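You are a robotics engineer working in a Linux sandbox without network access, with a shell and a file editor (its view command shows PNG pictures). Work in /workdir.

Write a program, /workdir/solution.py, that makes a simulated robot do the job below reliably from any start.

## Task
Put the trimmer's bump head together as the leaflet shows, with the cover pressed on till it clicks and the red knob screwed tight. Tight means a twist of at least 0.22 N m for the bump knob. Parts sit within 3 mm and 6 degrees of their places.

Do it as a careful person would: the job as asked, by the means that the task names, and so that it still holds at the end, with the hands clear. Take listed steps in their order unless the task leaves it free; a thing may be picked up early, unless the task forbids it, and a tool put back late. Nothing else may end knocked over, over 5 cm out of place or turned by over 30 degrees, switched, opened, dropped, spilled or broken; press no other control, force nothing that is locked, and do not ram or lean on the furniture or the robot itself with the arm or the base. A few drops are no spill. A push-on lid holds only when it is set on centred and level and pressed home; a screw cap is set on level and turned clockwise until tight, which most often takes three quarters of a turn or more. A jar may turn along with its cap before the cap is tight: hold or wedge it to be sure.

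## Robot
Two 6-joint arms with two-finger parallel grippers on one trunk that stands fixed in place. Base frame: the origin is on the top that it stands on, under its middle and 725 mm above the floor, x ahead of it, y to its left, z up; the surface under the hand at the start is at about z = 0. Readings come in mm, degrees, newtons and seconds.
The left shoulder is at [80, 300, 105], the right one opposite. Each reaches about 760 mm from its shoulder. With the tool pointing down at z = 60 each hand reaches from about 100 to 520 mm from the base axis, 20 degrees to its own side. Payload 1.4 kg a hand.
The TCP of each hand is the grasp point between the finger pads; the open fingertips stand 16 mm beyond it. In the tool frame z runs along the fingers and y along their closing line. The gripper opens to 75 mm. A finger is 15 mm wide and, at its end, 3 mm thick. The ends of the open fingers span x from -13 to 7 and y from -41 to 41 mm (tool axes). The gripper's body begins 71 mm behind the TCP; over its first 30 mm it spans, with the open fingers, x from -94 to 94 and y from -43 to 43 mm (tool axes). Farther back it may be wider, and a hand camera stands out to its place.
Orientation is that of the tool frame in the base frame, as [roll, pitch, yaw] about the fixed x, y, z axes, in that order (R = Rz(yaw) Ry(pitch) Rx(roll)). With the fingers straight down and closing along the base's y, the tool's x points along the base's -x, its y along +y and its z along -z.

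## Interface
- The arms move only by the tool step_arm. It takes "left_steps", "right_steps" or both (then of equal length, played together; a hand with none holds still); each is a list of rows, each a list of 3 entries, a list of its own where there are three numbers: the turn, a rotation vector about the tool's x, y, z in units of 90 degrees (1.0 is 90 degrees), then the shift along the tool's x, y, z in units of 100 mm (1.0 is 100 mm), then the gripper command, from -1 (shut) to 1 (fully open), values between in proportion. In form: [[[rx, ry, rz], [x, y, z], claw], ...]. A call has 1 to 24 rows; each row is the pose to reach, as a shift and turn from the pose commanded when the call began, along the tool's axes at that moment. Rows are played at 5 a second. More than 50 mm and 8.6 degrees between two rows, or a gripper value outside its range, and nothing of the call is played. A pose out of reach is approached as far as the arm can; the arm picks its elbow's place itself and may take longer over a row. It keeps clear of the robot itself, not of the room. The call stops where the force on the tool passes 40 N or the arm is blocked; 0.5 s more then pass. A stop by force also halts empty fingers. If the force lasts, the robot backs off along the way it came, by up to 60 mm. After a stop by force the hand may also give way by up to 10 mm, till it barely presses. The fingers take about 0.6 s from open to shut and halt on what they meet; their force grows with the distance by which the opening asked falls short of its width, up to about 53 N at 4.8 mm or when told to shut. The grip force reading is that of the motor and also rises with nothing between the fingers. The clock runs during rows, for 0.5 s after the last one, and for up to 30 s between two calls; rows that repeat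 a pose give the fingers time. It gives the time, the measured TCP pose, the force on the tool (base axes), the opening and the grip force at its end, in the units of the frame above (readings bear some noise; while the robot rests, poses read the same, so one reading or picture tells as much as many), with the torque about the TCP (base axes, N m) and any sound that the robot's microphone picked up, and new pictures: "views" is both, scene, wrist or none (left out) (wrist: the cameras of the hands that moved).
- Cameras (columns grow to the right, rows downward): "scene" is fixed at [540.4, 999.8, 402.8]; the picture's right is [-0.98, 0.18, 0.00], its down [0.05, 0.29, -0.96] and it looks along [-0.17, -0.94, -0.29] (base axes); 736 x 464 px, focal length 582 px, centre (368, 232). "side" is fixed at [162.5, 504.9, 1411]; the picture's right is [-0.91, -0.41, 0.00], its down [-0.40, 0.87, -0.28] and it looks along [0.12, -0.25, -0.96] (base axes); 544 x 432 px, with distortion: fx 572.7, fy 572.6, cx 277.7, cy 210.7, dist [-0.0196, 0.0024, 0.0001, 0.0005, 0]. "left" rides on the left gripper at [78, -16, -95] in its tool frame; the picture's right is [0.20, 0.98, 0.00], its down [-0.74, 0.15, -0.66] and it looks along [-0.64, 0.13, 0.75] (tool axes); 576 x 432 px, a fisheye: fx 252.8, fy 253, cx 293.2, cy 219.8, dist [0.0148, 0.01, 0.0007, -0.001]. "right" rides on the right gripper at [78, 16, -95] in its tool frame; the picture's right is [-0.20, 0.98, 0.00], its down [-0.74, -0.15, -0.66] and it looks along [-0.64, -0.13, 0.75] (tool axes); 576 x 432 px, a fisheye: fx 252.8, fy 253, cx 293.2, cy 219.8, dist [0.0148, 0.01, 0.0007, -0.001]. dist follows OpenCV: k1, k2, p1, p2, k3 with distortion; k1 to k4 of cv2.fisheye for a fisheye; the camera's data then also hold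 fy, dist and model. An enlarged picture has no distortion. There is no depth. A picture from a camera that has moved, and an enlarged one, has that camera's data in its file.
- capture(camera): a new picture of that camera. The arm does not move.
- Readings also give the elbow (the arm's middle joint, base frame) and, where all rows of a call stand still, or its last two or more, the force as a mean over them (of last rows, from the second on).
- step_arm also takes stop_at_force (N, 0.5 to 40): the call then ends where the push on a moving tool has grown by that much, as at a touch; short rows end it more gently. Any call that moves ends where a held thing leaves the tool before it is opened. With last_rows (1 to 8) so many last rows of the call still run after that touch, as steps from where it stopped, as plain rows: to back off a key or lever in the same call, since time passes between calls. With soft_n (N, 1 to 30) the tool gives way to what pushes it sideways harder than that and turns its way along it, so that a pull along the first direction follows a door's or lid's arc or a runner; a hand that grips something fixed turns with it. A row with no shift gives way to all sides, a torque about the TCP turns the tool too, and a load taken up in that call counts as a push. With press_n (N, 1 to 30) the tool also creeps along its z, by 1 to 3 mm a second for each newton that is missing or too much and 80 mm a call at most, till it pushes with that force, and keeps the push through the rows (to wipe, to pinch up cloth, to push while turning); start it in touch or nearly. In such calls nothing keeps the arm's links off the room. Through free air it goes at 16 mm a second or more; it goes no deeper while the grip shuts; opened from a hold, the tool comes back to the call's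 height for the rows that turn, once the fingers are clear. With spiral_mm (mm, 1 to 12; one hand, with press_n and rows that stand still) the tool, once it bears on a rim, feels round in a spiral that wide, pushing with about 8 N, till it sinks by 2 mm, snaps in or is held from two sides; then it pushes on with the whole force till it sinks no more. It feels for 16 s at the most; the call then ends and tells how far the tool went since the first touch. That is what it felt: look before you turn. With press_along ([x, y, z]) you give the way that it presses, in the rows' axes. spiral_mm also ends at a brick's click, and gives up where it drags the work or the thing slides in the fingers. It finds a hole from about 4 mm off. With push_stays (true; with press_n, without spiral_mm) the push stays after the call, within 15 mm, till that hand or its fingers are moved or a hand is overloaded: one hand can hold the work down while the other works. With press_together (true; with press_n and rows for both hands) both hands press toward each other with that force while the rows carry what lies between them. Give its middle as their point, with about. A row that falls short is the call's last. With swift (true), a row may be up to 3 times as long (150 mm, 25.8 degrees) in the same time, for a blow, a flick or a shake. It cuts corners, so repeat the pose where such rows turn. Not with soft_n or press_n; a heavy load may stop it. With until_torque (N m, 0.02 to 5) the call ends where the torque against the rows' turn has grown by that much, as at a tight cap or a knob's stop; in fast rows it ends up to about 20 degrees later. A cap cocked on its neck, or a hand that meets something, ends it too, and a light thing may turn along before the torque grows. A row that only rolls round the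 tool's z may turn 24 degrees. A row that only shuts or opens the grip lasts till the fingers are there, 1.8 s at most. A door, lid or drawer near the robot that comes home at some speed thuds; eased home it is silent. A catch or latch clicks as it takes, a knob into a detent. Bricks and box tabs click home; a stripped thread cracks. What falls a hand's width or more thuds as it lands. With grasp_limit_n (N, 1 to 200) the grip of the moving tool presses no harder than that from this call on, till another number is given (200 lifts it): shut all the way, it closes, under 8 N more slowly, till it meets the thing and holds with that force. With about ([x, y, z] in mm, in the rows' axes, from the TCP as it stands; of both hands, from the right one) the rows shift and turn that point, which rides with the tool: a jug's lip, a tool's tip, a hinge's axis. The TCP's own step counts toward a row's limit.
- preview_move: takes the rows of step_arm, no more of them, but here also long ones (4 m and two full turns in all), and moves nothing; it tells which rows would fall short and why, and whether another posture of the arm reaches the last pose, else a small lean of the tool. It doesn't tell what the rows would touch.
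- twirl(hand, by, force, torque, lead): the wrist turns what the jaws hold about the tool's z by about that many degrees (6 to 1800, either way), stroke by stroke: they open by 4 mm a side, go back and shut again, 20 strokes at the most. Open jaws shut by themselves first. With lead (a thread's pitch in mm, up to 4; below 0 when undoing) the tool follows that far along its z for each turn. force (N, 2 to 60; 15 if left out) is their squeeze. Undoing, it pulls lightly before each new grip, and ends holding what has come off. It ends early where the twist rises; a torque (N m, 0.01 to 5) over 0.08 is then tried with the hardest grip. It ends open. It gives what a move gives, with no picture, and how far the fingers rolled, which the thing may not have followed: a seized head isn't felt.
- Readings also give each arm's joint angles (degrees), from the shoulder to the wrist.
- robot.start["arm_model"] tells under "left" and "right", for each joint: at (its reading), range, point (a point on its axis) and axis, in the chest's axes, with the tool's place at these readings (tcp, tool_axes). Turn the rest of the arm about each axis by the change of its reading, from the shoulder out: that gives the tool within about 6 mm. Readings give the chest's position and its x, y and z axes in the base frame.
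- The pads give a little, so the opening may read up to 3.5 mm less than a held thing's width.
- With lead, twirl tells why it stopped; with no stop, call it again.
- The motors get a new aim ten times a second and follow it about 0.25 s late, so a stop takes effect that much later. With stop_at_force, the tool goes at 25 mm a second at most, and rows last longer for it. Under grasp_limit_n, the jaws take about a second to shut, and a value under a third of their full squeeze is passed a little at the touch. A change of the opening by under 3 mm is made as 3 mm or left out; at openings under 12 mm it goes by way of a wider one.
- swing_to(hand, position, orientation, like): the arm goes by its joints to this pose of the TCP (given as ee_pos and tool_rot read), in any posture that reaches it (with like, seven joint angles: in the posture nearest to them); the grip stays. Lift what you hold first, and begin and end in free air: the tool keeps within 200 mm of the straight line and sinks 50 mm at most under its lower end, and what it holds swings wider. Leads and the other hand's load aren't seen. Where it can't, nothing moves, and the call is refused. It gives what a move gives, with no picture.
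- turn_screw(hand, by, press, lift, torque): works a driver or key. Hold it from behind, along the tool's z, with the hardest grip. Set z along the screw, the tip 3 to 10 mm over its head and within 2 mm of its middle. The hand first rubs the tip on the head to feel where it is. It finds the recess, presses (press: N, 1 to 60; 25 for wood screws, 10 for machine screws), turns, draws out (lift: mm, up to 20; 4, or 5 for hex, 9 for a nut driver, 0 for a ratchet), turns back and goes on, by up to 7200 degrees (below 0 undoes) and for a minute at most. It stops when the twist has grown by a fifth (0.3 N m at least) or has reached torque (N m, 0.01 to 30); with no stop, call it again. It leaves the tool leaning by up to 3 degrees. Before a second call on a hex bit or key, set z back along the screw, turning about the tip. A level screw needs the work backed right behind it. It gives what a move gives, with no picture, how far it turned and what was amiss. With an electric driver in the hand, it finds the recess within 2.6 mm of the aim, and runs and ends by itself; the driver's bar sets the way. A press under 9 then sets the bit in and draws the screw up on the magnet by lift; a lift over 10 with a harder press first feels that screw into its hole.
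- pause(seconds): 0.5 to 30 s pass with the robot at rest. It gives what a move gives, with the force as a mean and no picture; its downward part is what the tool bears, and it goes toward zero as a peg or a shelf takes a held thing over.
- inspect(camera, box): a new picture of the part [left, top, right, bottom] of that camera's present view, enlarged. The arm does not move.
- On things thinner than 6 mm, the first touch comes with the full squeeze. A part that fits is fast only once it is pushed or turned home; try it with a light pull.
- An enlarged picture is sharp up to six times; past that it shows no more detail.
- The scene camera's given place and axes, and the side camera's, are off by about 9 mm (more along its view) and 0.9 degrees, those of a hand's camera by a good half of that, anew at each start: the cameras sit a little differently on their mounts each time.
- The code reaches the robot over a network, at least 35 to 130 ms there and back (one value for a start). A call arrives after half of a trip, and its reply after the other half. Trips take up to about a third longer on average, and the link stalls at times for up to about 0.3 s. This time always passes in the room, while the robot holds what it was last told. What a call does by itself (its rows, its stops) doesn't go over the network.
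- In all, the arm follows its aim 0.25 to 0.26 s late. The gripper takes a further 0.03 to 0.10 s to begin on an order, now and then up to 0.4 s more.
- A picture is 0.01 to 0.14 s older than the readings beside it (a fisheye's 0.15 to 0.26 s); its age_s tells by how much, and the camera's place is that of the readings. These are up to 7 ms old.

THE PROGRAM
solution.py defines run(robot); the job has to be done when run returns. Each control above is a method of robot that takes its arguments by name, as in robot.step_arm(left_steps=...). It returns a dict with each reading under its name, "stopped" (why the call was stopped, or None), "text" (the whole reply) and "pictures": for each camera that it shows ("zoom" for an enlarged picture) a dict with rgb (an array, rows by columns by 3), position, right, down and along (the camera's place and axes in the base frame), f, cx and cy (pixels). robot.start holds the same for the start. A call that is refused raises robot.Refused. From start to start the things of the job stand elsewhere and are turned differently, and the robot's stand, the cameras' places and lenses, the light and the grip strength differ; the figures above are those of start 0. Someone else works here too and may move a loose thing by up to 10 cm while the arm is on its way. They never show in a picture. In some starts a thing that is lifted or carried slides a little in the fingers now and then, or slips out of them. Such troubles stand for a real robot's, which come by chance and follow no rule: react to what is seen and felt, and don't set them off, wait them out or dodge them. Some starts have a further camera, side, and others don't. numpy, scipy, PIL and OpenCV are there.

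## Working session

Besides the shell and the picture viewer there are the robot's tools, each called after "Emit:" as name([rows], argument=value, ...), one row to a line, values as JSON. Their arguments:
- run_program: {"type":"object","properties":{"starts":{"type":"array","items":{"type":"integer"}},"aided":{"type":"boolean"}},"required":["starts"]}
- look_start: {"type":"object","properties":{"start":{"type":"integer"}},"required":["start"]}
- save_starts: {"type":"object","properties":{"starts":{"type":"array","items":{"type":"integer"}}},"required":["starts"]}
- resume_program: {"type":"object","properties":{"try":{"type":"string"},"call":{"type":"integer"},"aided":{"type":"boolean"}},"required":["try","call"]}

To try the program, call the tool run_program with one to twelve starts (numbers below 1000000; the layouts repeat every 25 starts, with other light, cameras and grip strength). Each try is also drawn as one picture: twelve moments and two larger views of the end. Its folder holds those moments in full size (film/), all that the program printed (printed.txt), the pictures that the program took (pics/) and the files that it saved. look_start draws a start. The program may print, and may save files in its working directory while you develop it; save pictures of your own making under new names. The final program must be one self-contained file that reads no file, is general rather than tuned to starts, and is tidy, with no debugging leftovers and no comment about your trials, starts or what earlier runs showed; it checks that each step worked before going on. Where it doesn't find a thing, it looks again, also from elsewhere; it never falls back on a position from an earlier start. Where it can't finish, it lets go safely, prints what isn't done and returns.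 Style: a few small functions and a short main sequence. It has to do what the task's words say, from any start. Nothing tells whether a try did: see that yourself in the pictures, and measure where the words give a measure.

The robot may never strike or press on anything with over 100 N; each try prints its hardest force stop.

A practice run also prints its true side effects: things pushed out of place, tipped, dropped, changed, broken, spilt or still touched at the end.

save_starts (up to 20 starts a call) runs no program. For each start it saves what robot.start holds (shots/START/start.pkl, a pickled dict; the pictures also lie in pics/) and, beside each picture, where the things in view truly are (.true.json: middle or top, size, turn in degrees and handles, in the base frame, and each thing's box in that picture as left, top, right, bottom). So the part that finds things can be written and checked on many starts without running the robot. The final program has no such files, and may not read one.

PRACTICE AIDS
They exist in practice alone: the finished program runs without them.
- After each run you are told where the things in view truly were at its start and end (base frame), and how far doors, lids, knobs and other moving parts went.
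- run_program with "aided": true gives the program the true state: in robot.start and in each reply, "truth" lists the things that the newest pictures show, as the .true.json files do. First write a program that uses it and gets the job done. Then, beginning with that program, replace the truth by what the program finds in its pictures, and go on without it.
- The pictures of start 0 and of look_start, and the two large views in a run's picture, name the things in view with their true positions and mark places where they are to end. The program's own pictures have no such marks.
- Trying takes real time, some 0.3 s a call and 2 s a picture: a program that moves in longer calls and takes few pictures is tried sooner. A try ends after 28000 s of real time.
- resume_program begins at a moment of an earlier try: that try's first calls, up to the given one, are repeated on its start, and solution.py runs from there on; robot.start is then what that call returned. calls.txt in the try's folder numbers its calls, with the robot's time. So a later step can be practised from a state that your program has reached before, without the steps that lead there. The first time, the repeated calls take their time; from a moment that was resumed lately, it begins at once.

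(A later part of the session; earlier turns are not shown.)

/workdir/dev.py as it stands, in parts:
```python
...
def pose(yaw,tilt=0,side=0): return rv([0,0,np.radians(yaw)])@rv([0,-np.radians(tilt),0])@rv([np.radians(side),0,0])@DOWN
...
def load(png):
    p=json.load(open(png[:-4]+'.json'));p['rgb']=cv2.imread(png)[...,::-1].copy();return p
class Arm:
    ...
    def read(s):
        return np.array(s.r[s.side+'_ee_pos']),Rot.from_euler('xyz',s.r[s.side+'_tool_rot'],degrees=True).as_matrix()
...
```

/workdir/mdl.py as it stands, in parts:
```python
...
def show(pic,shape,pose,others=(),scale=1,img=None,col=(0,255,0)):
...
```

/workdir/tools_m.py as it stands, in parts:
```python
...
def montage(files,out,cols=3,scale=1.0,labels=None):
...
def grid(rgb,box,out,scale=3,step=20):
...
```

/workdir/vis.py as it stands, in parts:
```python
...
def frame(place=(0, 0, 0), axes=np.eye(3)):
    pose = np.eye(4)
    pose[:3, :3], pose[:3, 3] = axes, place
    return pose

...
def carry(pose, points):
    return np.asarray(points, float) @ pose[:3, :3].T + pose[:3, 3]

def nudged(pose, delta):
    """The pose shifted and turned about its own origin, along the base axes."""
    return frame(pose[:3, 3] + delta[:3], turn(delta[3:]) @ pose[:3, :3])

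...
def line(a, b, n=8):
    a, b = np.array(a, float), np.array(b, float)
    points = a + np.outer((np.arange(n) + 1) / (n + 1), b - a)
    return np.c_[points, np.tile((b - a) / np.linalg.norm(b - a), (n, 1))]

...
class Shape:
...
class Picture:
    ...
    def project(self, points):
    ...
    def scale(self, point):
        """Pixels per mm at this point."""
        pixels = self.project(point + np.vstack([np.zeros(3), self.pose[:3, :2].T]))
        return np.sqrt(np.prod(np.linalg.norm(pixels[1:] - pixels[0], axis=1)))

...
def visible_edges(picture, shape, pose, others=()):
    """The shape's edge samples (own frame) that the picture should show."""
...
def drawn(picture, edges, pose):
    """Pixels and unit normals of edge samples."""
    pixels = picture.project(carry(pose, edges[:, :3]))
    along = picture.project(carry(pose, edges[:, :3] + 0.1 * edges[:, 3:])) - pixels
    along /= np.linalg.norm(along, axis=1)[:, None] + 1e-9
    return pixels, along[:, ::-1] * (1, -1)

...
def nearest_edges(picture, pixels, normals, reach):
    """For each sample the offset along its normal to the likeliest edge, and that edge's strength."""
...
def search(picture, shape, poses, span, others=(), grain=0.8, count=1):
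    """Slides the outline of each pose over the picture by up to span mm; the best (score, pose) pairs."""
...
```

Emit:
run_program(starts=[0,2,5,7,10,11,14,16,22])

```text
start 0: the program ran to its end; ended at 119 s after 84 calls; force stops 0; side effects: none; picture: runs/008_start0/film.png
truly, at the start (base frame, mm): line eyelet middle [529.0, 420.0, 8.0], turned -40.0 degrees; line eyelet middle [438.0, 375.0, 8.0], turned -25.0 degrees; coil spring middle [562.0, 150.0, 12.0], turned 115.0 degrees; line spool middle [160.0, 114.0, 24.0], turned -54.0 degrees; spool cover middle [128.0, -91.0, 11.0], turned -47.0 degrees; bump knob middle [282.0, 44.0, 13.0], turned 31.0 degrees; flower pot middle [346.0, -375.0, 37.0], turned -135.0 degrees; flower pot middle [233.0, -445.0, 60.0], turned -135.0 degrees; leaflet middle [687.0, 37.0, 133.0], turned -137.0 degrees
truly, at the end (base frame, mm): line eyelet middle [529.0, 420.0, 8.0], turned -40.0 degrees; line eyelet middle [438.0, 375.0, 8.0], turned -25.0 degrees; coil spring middle [562.0, 150.0, 12.0], turned 115.0 degrees; line spool middle [160.0, 114.0, 24.0], turned -54.0 degrees; spool cover middle [128.0, -91.0, 11.0], turned -47.0 degrees; bump knob middle [282.0, 44.0, 13.0], turned 31.0 degrees; flower pot middle [346.0, -375.0, 37.0], turned -135.0 degrees; flower pot middle [233.0, -445.0, 60.0], turned -135.0 degrees
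no reach right [248. -16. 150.]

start 2: the program ran to its end; ended at 124 s after 84 calls; force stops 0; side effects: none; picture: runs/008_start2/film.png
truly, at the start (base frame, mm): line eyelet middle [224.0, 460.0, 8.0], turned -35.0 degrees; line eyelet middle [385.0, 306.0, 8.0], turned -25.0 degrees; coil spring middle [173.0, 494.0, 12.0], turned -39.0 degrees; line spool middle [180.0, 172.0, 24.0], turned 49.0 degrees; spool cover middle [267.0, 51.0, 11.0], turned -85.0 degrees; bump knob middle [197.0, 387.0, 13.0], turned 73.0 degrees; flower pot middle [580.0, -250.0, 60.0], turned -90.0 degrees; flower pot middle [610.0, -120.0, 37.0], turned -90.0 degrees; twine ball middle [580.0, 780.0, 34.0], turned -90.0 degrees
truly, at the end (base frame, mm): line eyelet middle [224.0, 460.0, 8.0], turned -35.0 degrees; line eyelet middle [385.0, 306.0, 8.0], turned -25.0 degrees; coil spring middle [173.0, 494.0, 12.0], turned -39.0 degrees; line spool middle [180.0, 172.0, 24.0], turned 49.0 degrees; spool cover middle [267.0, 51.0, 11.0], turned -85.0 degrees; bump knob middle [197.0, 387.0, 13.0], turned 73.0 degrees; leaflet middle [541.0, 256.0, 133.0], turned -89.0 degrees; flower pot middle [580.0, -250.0, 60.0], turned -90.0 degrees; flower pot middle [610.0, -120.0, 37.0], turned -90.0 degrees
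no reach right [161.  25. 150.]

start 5: the program ran to its end; ended at 112 s after 84 calls; force stops 0; side effects: none; picture: runs/008_start5/film.png
truly, at the start (base frame, mm): line eyelet middle [329.0, 248.0, 8.0], turned 97.0 degrees; line eyelet middle [541.0, 297.0, 8.0], turned 77.0 degrees; coil spring middle [430.0, 39.0, 12.0], turned -135.0 degrees; line spool middle [249.0, 78.0, 24.0], turned -45.0 degrees; spool cover middle [236.0, -88.0, 11.0], turned 50.0 degrees; bump knob middle [431.0, -43.0, 13.0], turned -86.0 degrees; flower pot middle [382.0, -410.0, 37.0], turned -135.0 degrees; flower pot middle [269.0, -481.0, 60.0], turned -135.0 degrees; leaflet middle [549.0, -149.0, 133.0], turned -136.0 degrees
truly, at the end (base frame, mm): line eyelet middle [329.0, 248.0, 8.0], turned 97.0 degrees; line eyelet middle [541.0, 297.0, 8.0], turned 77.0 degrees; coil spring middle [430.0, 39.0, 12.0], turned -135.0 degrees; line spool middle [249.0, 78.0, 24.0], turned -45.0 degrees; spool cover middle [236.0, -88.0, 11.0], turned 50.0 degrees; bump knob middle [431.0, -43.0, 13.0], turned -86.0 degrees; flower pot middle [269.0, -481.0, 60.0], turned -135.0 degrees; flower pot middle [382.0, -410.0, 37.0], turned -135.0 degrees; leaflet middle [549.0, -149.0, 133.0], turned -136.0 degrees
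no reach right [277. -38. 150.]

start 7: the program ran to its end; ended at 116 s after 84 calls; force stops 0; side effects: none; picture: runs/008_start7/film.png
truly, at the start (base frame, mm): line eyelet middle [277.0, 372.0, 8.0], turned 137.0 degrees; line eyelet middle [148.0, 115.0, 8.0], turned 138.0 degrees; coil spring middle [289.0, 219.0, 12.0], turned 59.0 degrees; line spool middle [9.0, 144.0, 24.0], turned -173.0 degrees; spool cover middle [115.0, -146.0, 11.0], turned -150.0 degrees; bump knob middle [166.0, 14.0, 13.0], turned -147.0 degrees; leaflet middle [487.0, 302.0, 133.0], turned -78.0 degrees; flower pot middle [530.0, -300.0, 60.0], turned -90.0 degrees; flower pot middle [560.0, -170.0, 37.0], turned -90.0 degrees
truly, at the end (base frame, mm): line eyelet middle [277.0, 372.0, 8.0], turned 137.0 degrees; line eyelet middle [148.0, 115.0, 8.0], turned 138.0 degrees; coil spring middle [289.0, 219.0, 12.0], turned 59.0 degrees; line spool middle [9.0, 144.0, 24.0], turned -173.0 degrees; spool cover middle [115.0, -146.0, 11.0], turned -150.0 degrees; bump knob middle [166.0, 14.0, 13.0], turned -147.0 degrees; leaflet middle [487.0, 302.0, 133.0], turned -78.0 degrees; flower pot middle [530.0, -300.0, 60.0], turned -90.0 degrees; flower pot middle [560.0, -170.0, 37.0], turned -90.0 degrees
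no reach right [154.  27. 150.]

start 10: the program ran to its end; ended at 115 s after 84 calls; force stops 0; side effects: none; picture: runs/008_start10/film.png
truly, at the start (base frame, mm): line eyelet middle [461.0, 96.0, 8.0], turned -122.0 degrees; line eyelet middle [446.0, -209.0, 8.0], turned -112.0 degrees; coil spring middle [500.0, -149.0, 12.0], turned 70.0 degrees; line spool middle [400.0, 1.0, 24.0], turned 130.0 degrees; spool cover middle [259.0, 44.0, 11.0], turned -33.0 degrees; bump knob middle [166.0, -113.0, 13.0], turned 97.0 degrees; leaflet middle [379.0, -411.0, 133.0], turned -177.0 degrees
truly, at the end (base frame, mm): line eyelet middle [461.0, 96.0, 8.0], turned -122.0 degrees; line eyelet middle [446.0, -209.0, 8.0], turned -112.0 degrees; coil spring middle [500.0, -149.0, 12.0], turned 70.0 degrees; line spool middle [400.0, 1.0, 24.0], turned 130.0 degrees; spool cover middle [259.0, 44.0, 11.0], turned -33.0 degrees; bump knob middle [166.0, -113.0, 13.0], turned 97.0 degrees; leaflet middle [379.0, -411.0, 133.0], turned -177.0 degrees; flower pot middle [-20.0, -460.0, 37.0], turned 180.0 degrees
no reach left [270.  32. 150.]

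start 11: the program ran to its end; ended at 125 s after 86 calls; force stops 0; side effects: none; picture: runs/008_start11/film.png
truly, at the start (base frame, mm): line eyelet middle [425.0, 56.0, 8.0], turned 98.0 degrees; line eyelet middle [382.0, 109.0, 8.0], turned 96.0 degrees; coil spring middle [338.0, 182.0, 12.0], turned -6.0 degrees; line spool middle [135.0, 3.0, 24.0], turned 26.0 degrees; spool cover middle [339.0, -189.0, 11.0], turned -63.0 degrees; bump knob middle [78.0, 153.0, 13.0], turned -164.0 degrees; leaflet middle [555.0, 133.0, 133.0], turned -88.0 degrees; flower pot middle [610.0, -320.0, 37.0], turned -90.0 degrees; flower pot middle [580.0, -450.0, 60.0], turned -90.0 degrees; twine ball middle [580.0, 580.0, 34.0], turned -90.0 degrees
truly, at the end (base frame, mm): line eyelet middle [425.0, 56.0, 8.0], turned 98.0 degrees; line eyelet middle [382.0, 109.0, 8.0], turned 96.0 degrees; coil spring middle [338.0, 182.0, 12.0], turned -6.0 degrees; line spool middle [135.0, 3.0, 24.0], turned 26.0 degrees; spool cover middle [339.0, -189.0, 11.0], turned -63.0 degrees; bump knob middle [78.0, 153.0, 13.0], turned -164.0 degrees; leaflet middle [555.0, 133.0, 133.0], turned -88.0 degrees; flower pot middle [580.0, -450.0, 60.0], turned -90.0 degrees; flower pot middle [610.0, -320.0, 37.0], turned -90.0 degrees

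start 14: the program ran to its end; ended at 114 s after 84 calls; force stops 0; side effects: none; picture: runs/008_start14/film.png
truly, at the start (base frame, mm): line eyelet middle [412.0, 87.0, 8.0], turned -114.0 degrees; line eyelet middle [266.0, 406.0, 8.0], turned -15.0 degrees; coil spring middle [271.0, 62.0, 12.0], turned 179.0 degrees; line spool middle [562.0, 1.0, 24.0], turned -118.0 degrees; spool cover middle [303.0, -140.0, 11.0], turned 70.0 degrees; bump knob middle [385.0, 27.0, 13.0], turned -146.0 degrees; leaflet middle [635.0, 287.0, 133.0], turned -93.0 degrees; flower pot middle [680.0, -350.0, 60.0], turned -90.0 degrees; flower pot middle [710.0, -220.0, 37.0], turned -90.0 degrees
truly, at the end (base frame, mm): line eyelet middle [412.0, 87.0, 8.0], turned -114.0 degrees; line eyelet middle [266.0, 406.0, 8.0], turned -15.0 degrees; coil spring middle [271.0, 62.0, 12.0], turned 179.0 degrees; line spool middle [562.0, 1.0, 24.0], turned -118.0 degrees; spool cover middle [303.0, -140.0, 11.0], turned 70.0 degrees; bump knob middle [385.0, 27.0, 13.0], turned -146.0 degrees; leaflet middle [635.0, 287.0, 133.0], turned -93.0 degrees
no reach right [238. -10. 150.]

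start 16: the program ran to its end; ended at 118 s after 86 calls; force stops 0; side effects: none; picture: runs/008_start16/film.png
truly, at the start (base frame, mm): line eyelet middle [223.0, 179.0, 8.0], turned 106.0 degrees; line eyelet middle [74.0, -59.0, 8.0], turned -125.0 degrees; coil spring middle [367.0, 34.0, 12.0], turned 132.0 degrees; line spool middle [494.0, -219.0, 24.0], turned 11.0 degrees; spool cover middle [245.0, -139.0, 11.0], turned 72.0 degrees; bump knob middle [184.0, 49.0, 13.0], turned -19.0 degrees; leaflet middle [533.0, 173.0, 133.0], turned -47.0 degrees; twine ball middle [212.0, 537.0, 34.0], turned -45.0 degrees
truly, at the end (base frame, mm): line eyelet middle [223.0, 179.0, 8.0], turned 106.0 degrees; line eyelet middle [74.0, -59.0, 8.0], turned -125.0 degrees; coil spring middle [367.0, 34.0, 12.0], turned 132.0 degrees; line spool middle [494.0, -219.0, 24.0], turned 11.0 degrees; spool cover middle [245.0, -139.0, 11.0], turned 72.0 degrees; bump knob middle [184.0, 49.0, 13.0], turned -19.0 degrees; twine ball middle [212.0, 537.0, 34.0], turned -45.0 degrees; leaflet middle [533.0, 173.0, 133.0], turned -47.0 degrees

start 22: the program ran to its end; ended at 115 s after 84 calls; force stops 0; side effects: none; picture: runs/008_start22/film.png
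truly, at the start (base frame, mm): line eyelet middle [272.0, 89.0, 8.0], turned -148.0 degrees; line eyelet middle [18.0, 164.0, 8.0], turned -15.0 degrees; coil spring middle [222.0, -6.0, 12.0], turned -62.0 degrees; line spool middle [664.0, 75.0, 24.0], turned -77.0 degrees; spool cover middle [543.0, 79.0, 11.0], turned -98.0 degrees; bump knob middle [203.0, 187.0, 13.0], turned 136.0 degrees; leaflet middle [451.0, 374.0, 133.0], turned -6.0 degrees; flower pot middle [770.0, 460.0, 37.0], turned 0.0 degrees
truly, at the end (base frame, mm): line eyelet middle [272.0, 89.0, 8.0], turned -148.0 degrees; line eyelet middle [18.0, 164.0, 8.0], turned -15.0 degrees; coil spring middle [222.0, -6.0, 12.0], turned -62.0 degrees; line spool middle [664.0, 75.0, 24.0], turned -77.0 degrees; spool cover middle [543.0, 79.0, 11.0], turned -98.0 degrees; bump knob middle [203.0, 187.0, 13.0], turned 136.0 degrees; leaflet middle [451.0, 374.0, 133.0], turned -6.0 degrees
no reach right [272. -34. 150.]
```

```bash
cd /workdir; tail -n 5 runs/0{08,09,1}*/printed.txt | cut -c1-200 | grep -v '^$'; python3 -c "
import pickle,glob,tools_m as t
L,_=pickle.load(open(glob.glob('runs/*_start14/log.pkl')[-1],'rb'))
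t.montage([l['data']['rgb'][...,::-1] for l in L if l['tag']=='survey'],'tmp/m1.png',4,0.8)"
```

```text
==> runs/008_start0/printed.txt <==
no reach right [248. -16. 150.]
==> runs/008_start10/printed.txt <==
no reach left [270.  32. 150.]
==> runs/008_start11/printed.txt <==
==> runs/008_start14/printed.txt <==
no reach right [238. -10. 150.]
==> runs/008_start16/printed.txt <==
==> runs/008_start2/printed.txt <==
no reach right [161.  25. 150.]
==> runs/008_start22/printed.txt <==
no reach right [272. -34. 150.]
==> runs/008_start5/printed.txt <==
no reach right [277. -38. 150.]
==> runs/008_start7/printed.txt <==
no reach right [154.  27. 150.]tail: cannot open 'runs/009*/printed.txt' for reading: No such file or directory
tail: cannot open 'runs/01*/printed.txt' for reading: No such file or directory
```

View /workdir/tmp/m1.png

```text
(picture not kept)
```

```bash
cd /workdir; ls; ls runs; python3 -c "
import pickle,glob,tools_m as t
L,_=pickle.load(open('runs/008_start0/log.pkl','rb'))
F=[l for l in L if l['tag']=='fing'][:3]
for l in F: print(l['width'],l['data']['f'],l['data']['cx'],l['data']['cy'])
t.montage([t.grid(l['data']['rgb'],(0,0,576,576),None,1.0,40) for l in F],'tmp/m1.png',3)"
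```

```text
__pycache__
dev.py
kin.py
mdl.py
mot.py
pics
runs
shots
solution.py
start0
t1.py
t2.py
tmp
tools_m.py
vis.py
003_start0
004_start0
005_start11
006_start0
007_start0
008_start0
008_start10
008_start11
008_start14
008_start16
008_start2
008_start22
008_start5
008_start7
75.0 478.3 296.5 287.4
30.1 894.6 300.5 285.0
0.0 1179.2 303.9 284.3
```

View /workdir/tmp/m1.png

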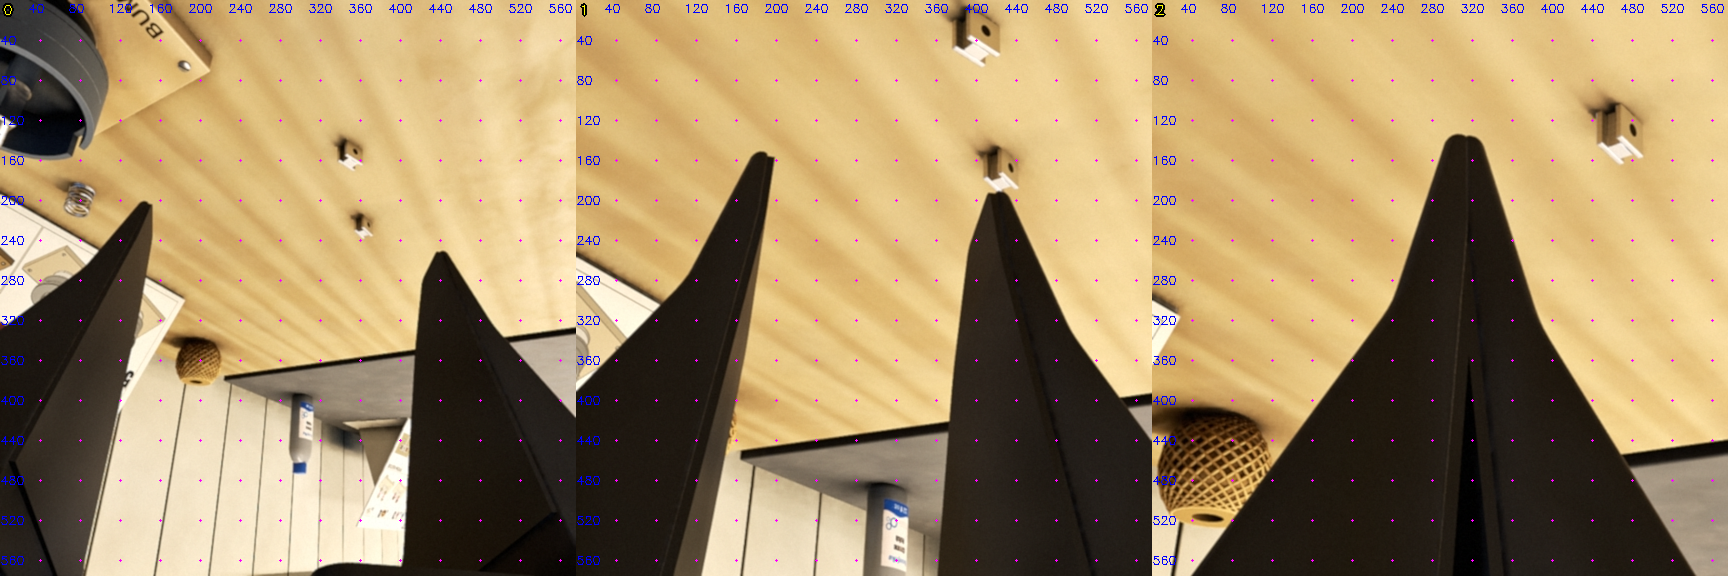

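```bash
cd /workdir; cat > t3.py <<'E'
from mdl import *
import pickle,glob,tools_m as t
from scipy.optimize import least_squares
np.set_printoptions(precision=2,suppress=True)
FD=dict(ax=5,ay=2.5,az=15,kx=7,ky=8,kz=-5,ox=10,oy=20,bx=-6,bz=16,fx=5,fz=16,cx=-45,iy=0,cy=0)
def fingers(d,w):
    g=type('G',(),d)
    e=np.vstack([line((g.ax,g.ay,g.az),(g.kx,g.ky,g.kz),14),line((g.kx,g.ky,g.kz),(g.ox,g.oy,-25),12),line((g.fx,g.iy,g.fz),(g.bx,g.iy,g.bz),8),line((g.bx,g.iy,g.bz),(g.cx,g.cy,-25),16),line((g.ax,0.3,g.fz),(g.ax,g.ay-.3,g.fz),3)])
    e[:,1]+=w/2
    return np.vstack([e,e*(1,-1,1,1,-1,1)])
G=[]
for f in sorted(glob.glob('runs/008_start*/log.pkl')):
    L,_=pickle.load(open(f,'rb'))
    for s in ('left','right'):
        F=[l for l in L if l['tag']=='fing' and l['side']==s]
        G.append([(Picture(l['data'],l['mount']),l['width']) for l in F])
# hand-picked points, start 0 left
pts=[(0,-1,'a',(141,204)),(0,-1,'f',(152,205)),(0,-1,'b',(152,235)),(0,-1,'k',(88,268)),(1,-1,'a',(177,156)),(1,-1,'f',(198,157)),(1,-1,'k',(115,278)),(2,-1,'a',(294,141)),(2,-1,'k',(238,310)),
(0,1,'a',(447,254)),(0,1,'f',(437,252)),(0,1,'b',(422,281)),(0,1,'k',(496,328)),(1,1,'a',(431,197)),(1,1,'b',(392,255)),(1,1,'k',(497,332)),(2,1,'a',(331,143)),(2,1,'k',(390,328))]
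for n in 'afbk':
    r=least_squares(lambda x:np.concatenate([G[0][i][0].project(np.array([x[0],s*(x[1]+G[0][i][1]/2)+x[3],x[2]]))-p for i,s,m,p in pts if m==n]+[[x[3]*.01]]),np.zeros(4));print(n,r.x,np.abs(r.fun).max())
def onl(i,s,p,z,y=None,x=None):
    P,w=G[0][i]
    return least_squares(lambda v:P.project(np.array([v[0],s*(v[1]+w/2),z]))-p,np.zeros(2)).x
for i,s,p in ((2,-1,(40,574)),(2,1,(544,574)),(0,1,(404,574)),(0,-1,(85,574))):
    print(p,[onl(i,s,p,z) for z in (-25,-35,-45)])
E
python3 t3.py
```

```text
a [11.13  2.    5.37 -0.27] 3.059292552989291
f [8.51 0.42 9.56 0.5 ] 1.1273303572681357
b [-1.63  0.09  8.59  0.25] 3.695265951631825
k [ 10.57   6.72 -20.07  -0.01] 5.125336629274784
(40, 574) [array([-24.56,  20.72]), array([-9.83, 19.92]), array([ 4.89, 19.12])]
(544, 574) [array([-14.66,  28.46]), array([-1.36, 22.17]), array([11.93, 15.88])]
(404, 574) [array([-124.76,   33.88]), array([-95.59,  21.4 ]), array([-66.42,   8.93])]
(85, 574) [array([-149.63,   17.79]), array([-116.88,   12.01]), array([-84.12,   6.22])]
```

```bash
cd /workdir; python3 - <<'E'
s=open('t3.py').read()
s=s[:s.index('# hand-picked')]
s=s.replace("FD=dict(ax=5,ay=2.5,az=15,kx=7,ky=8,kz=-5,ox=10,oy=20,bx=-6,bz=16,fx=5,fz=16,cx=-45,iy=0,cy=0)","FD=dict(ax=6,ay=2.6,az=13,kx=7,ky=7,kz=-14,ox=8,oy=17,bx=-6,bz=15,fx=4.5,fz=15,cx=-48,iy=0,cy=0)").replace("g.oy,-25","g.oy,-33").replace("g.cy,-25","g.cy,-25")
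s+='''
def shp(d,w):
    def inside(p):
        y=abs(p[...,1])-w/2;up=15-p[...,2]
        return (y>0.4)&(y<1.5+.1*up)&(p[...,0]<3)&(p[...,0]>-4-.8*up)&(up>1)&(up<70)
    return Shape([fingers(d,w)],[],inside)
d=dict(FD);D=[np.zeros(6) for g in G];free=[k for k in FD if k not in('iy',)]
for k,g in enumerate(G):
    p,w=g[0];sh=shp(d,w);s,P,shift=search(p,sh,[frame(p.pose[:3,2]*z) for z in (-9,-6,-3,0,3,6,9)],12,grain=.7)[0]
    P[:3,3]+=p.pose[:3,:2]@shift/p.scale(np.zeros(3));D[k]=gap(np.eye(4),P)
sp=np.array([4,4,4,.008,.008,.008])
for reach in (2.5,2,1.5,1,.7,.5,.3,.3):
    obs=[]
    for g,dl in zip(G,D):
        P=nudged(np.eye(4),dl)
        for p,w in g:
            e,keep=visible_edges(p,shp(d,w),P);px_,n=drawn(p,e,P);s=p.scale(np.zeros(3));o,st=nearest_edges(p,px_,n,reach*s);obs.append((keep,px_+o[:,None]*n,n,st,s))
    def res(x):
        dd=dict(d);dd.update(zip(free,x));r=[(x[:len(free)]-[FD[k] for k in free])*0.01];i=0
        for k,g in enumerate(G):
            dl=x[len(free)+6*k:][:6];P=nudged(np.eye(4),dl);r.append(dl/sp*.15)
            for p,w in g:
                keep,tp,n,st,s=obs[i];i+=1
                r.append(((p.project(carry(P,fingers(dd,w)[keep,:3]))-tp)*n).sum(1)*st/s)
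        return np.concatenate(r)
    R=least_squares(res,np.r_[[d[k] for k in free],np.ravel(D)],loss='cauchy',f_scale=reach*.4,x_scale=np.r_[np.ones(len(free)),np.tile([1,1,1,.01,.01,.01],len(G))],max_nfev=8);x=R.x
    d.update(zip(free,x));D=x[len(free):].reshape(-1,6)
print({k:round(float(v),2) for k,v in d.items()},np.median(abs(R.fun)))
print(np.c_[D[:,:3],np.degrees(D[:,3:])],D.mean(0))
t.montage([show(p,shp(d,w),nudged(np.eye(4),D[k])) for k in (0,7) for p,w in G[k]],'tmp/m1.png',3,.9)
pickle.dump(D,open('tmp/mounts.pkl','wb'))
'''
open('t3.py','w').write(s)
E
time python3 t3.py
```

```text
{'ax': 8.8, 'ay': 1.84, 'az': 9.2, 'kx': 9.45, 'ky': 6.6, 'kz': -15.41, 'ox': 9.83, 'oy': 13.64, 'bx': -4.26, 'bz': 14.86, 'fx': 11.89, 'fz': 12.72, 'cx': -35.67, 'iy': 0.0, 'cy': 0.53} 0.03167580783889163
[[ 1.64  0.02 -5.22 -0.63  0.31 -0.61]
 [ 2.31  4.79 -1.02  0.68 -0.37  0.77]
 [-2.82  2.17  7.51 -0.69 -0.12 -0.77]
 [ 3.61  3.95 -2.66  0.67  0.04  0.14]
 [-0.98  0.86  9.66 -0.78  0.01 -0.05]
 [-0.05  0.72 -1.16  0.83  0.11  0.24]
 [ 1.55  4.9  -3.04 -0.94 -0.22 -0.2 ]
 [ 0.48 -1.9  -3.67  0.61  0.04  0.76]
 [-1.45 -4.1  -0.33 -0.77 -0.08  0.1 ]
 [-4.17 -1.16  5.5   0.59 -0.23  0.33]
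 [-7.8   0.71  8.91 -0.41 -0.33  0.1 ]
 [ 2.44 -4.77  5.6   0.97  0.18  0.53]
 [ 7.48  0.93  1.49 -0.83  0.25 -0.33]
 [-3.29 -3.63  0.38  0.78  0.45  0.78]
 [-1.57  5.18 -5.02 -0.73 -0.1  -0.68]
 [ 2.77  5.64 -5.4   0.55 -0.44  0.18]
 [-7.86  1.36  3.21 -1.09  0.13 -0.09]
 [ 2.05 -0.64  0.92  0.76  0.17  0.24]] [-0.31  0.84  0.87 -0.   -0.    0.  ]
real	1m2.758s
user	1m10.376s
sys	0m2.519s
```

View /workdir/tmp/m1.png

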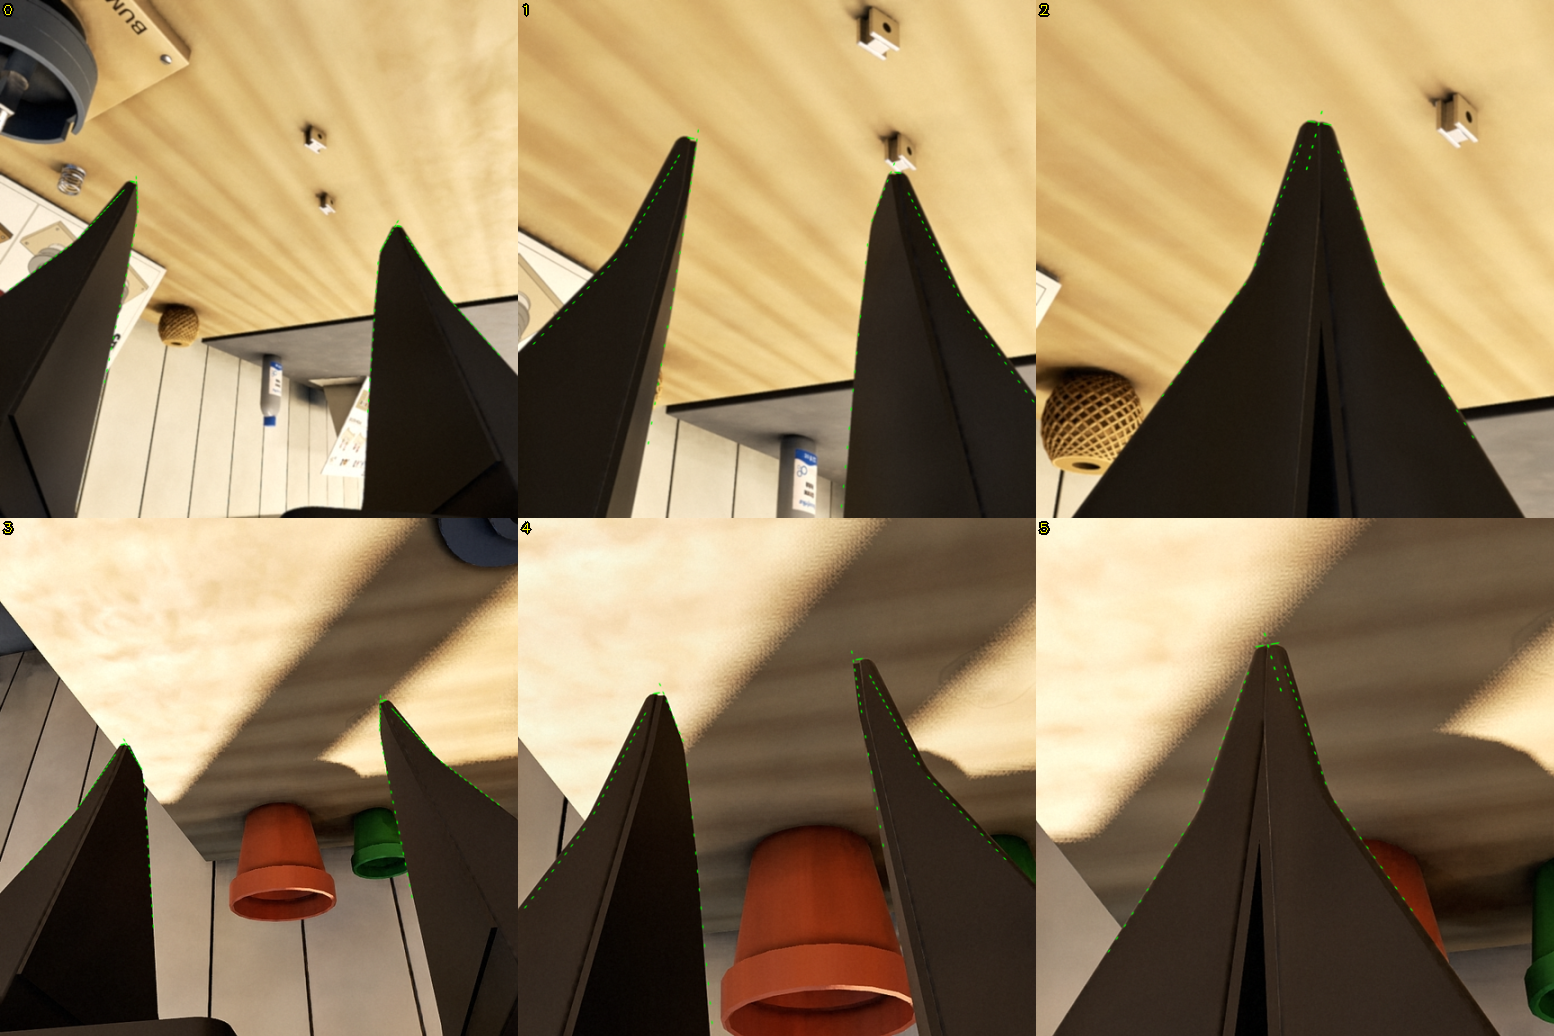

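```bash
cd /workdir; python3 - <<'E'
s=open('t3.py').read()
s=s.replace("iy=0,cy=0)","iy=0,cy=0,w30=2,w0=0)").replace("    e[:,1]+=w/2","    e[:,1]+=(w+(g.w30 if 20<w<40 else g.w0 if w<5 else 0))/2")
s=s.replace("line((g.fx,g.iy,g.fz),(g.bx,g.iy,g.bz),8)","line((g.fx,g.iy,g.bz),(g.bx,g.iy,g.bz),8)").replace("not in('iy',)","not in('iy','fx','az','kz')").replace("fx=4.5","fx=3").replace("max_nfev=8","max_nfev=12").replace("(2.5,2,1.5,1,.7,.5,.3,.3)","(2.5,2,1.5,1,.7,.5,.5,.3,.3)")
open('t3.py','w').write(s)
E
time python3 t3.py
```

```text
{'ax': 7.25, 'ay': 3.12, 'az': 13.0, 'kx': 7.45, 'ky': 7.82, 'kz': -14.0, 'ox': 7.59, 'oy': 15.67, 'bx': -4.2, 'bz': 12.59, 'fx': 3.0, 'fz': 13.78, 'cx': -36.9, 'iy': 0.0, 'cy': 0.86, 'w30': -0.14, 'w0': -2.45} 0.03730546913976952
[[ 1.48  0.23 -3.76 -0.05  0.27 -0.37]
 [ 2.11  4.64  0.54  0.26 -0.55  0.64]
 [-2.98  2.35  8.92 -0.06 -0.23 -0.59]
 [ 3.62  3.81 -1.21  0.22  0.16  0.02]
 [-1.17  1.09 11.39 -0.22 -0.17  0.1 ]
 [-0.24  0.5   0.4   0.23  0.12  0.06]
 [ 1.49  5.2  -1.6  -0.22 -0.37  0.02]
 [ 0.41 -2.15 -2.36 -0.01 -0.06  0.56]
 [-1.65 -3.98  1.03 -0.34 -0.18  0.2 ]
 [-4.32 -1.38  7.02 -0.05 -0.19  0.14]
 [-8.09  0.88 10.47  0.13 -0.35  0.21]
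 [ 2.62 -5.03  7.04  0.36  0.39  0.3 ]
 [ 7.42  1.16  3.15 -0.18  0.02 -0.2 ]
 [-3.49 -3.85  1.78  0.14  0.38  0.59]
 [-1.76  5.48 -3.63 -0.01 -0.13 -0.4 ]
 [ 2.7   5.5  -4.02  0.09 -0.45  0.07]
 [-8.17  1.57  4.63 -0.52  0.02  0.06]
 [ 1.86 -0.89  2.57  0.13  0.18  0.11]] [-0.45  0.84  2.35 -0.   -0.    0.  ]
real	1m12.967s
user	1m22.411s
sys	0m2.453s
```

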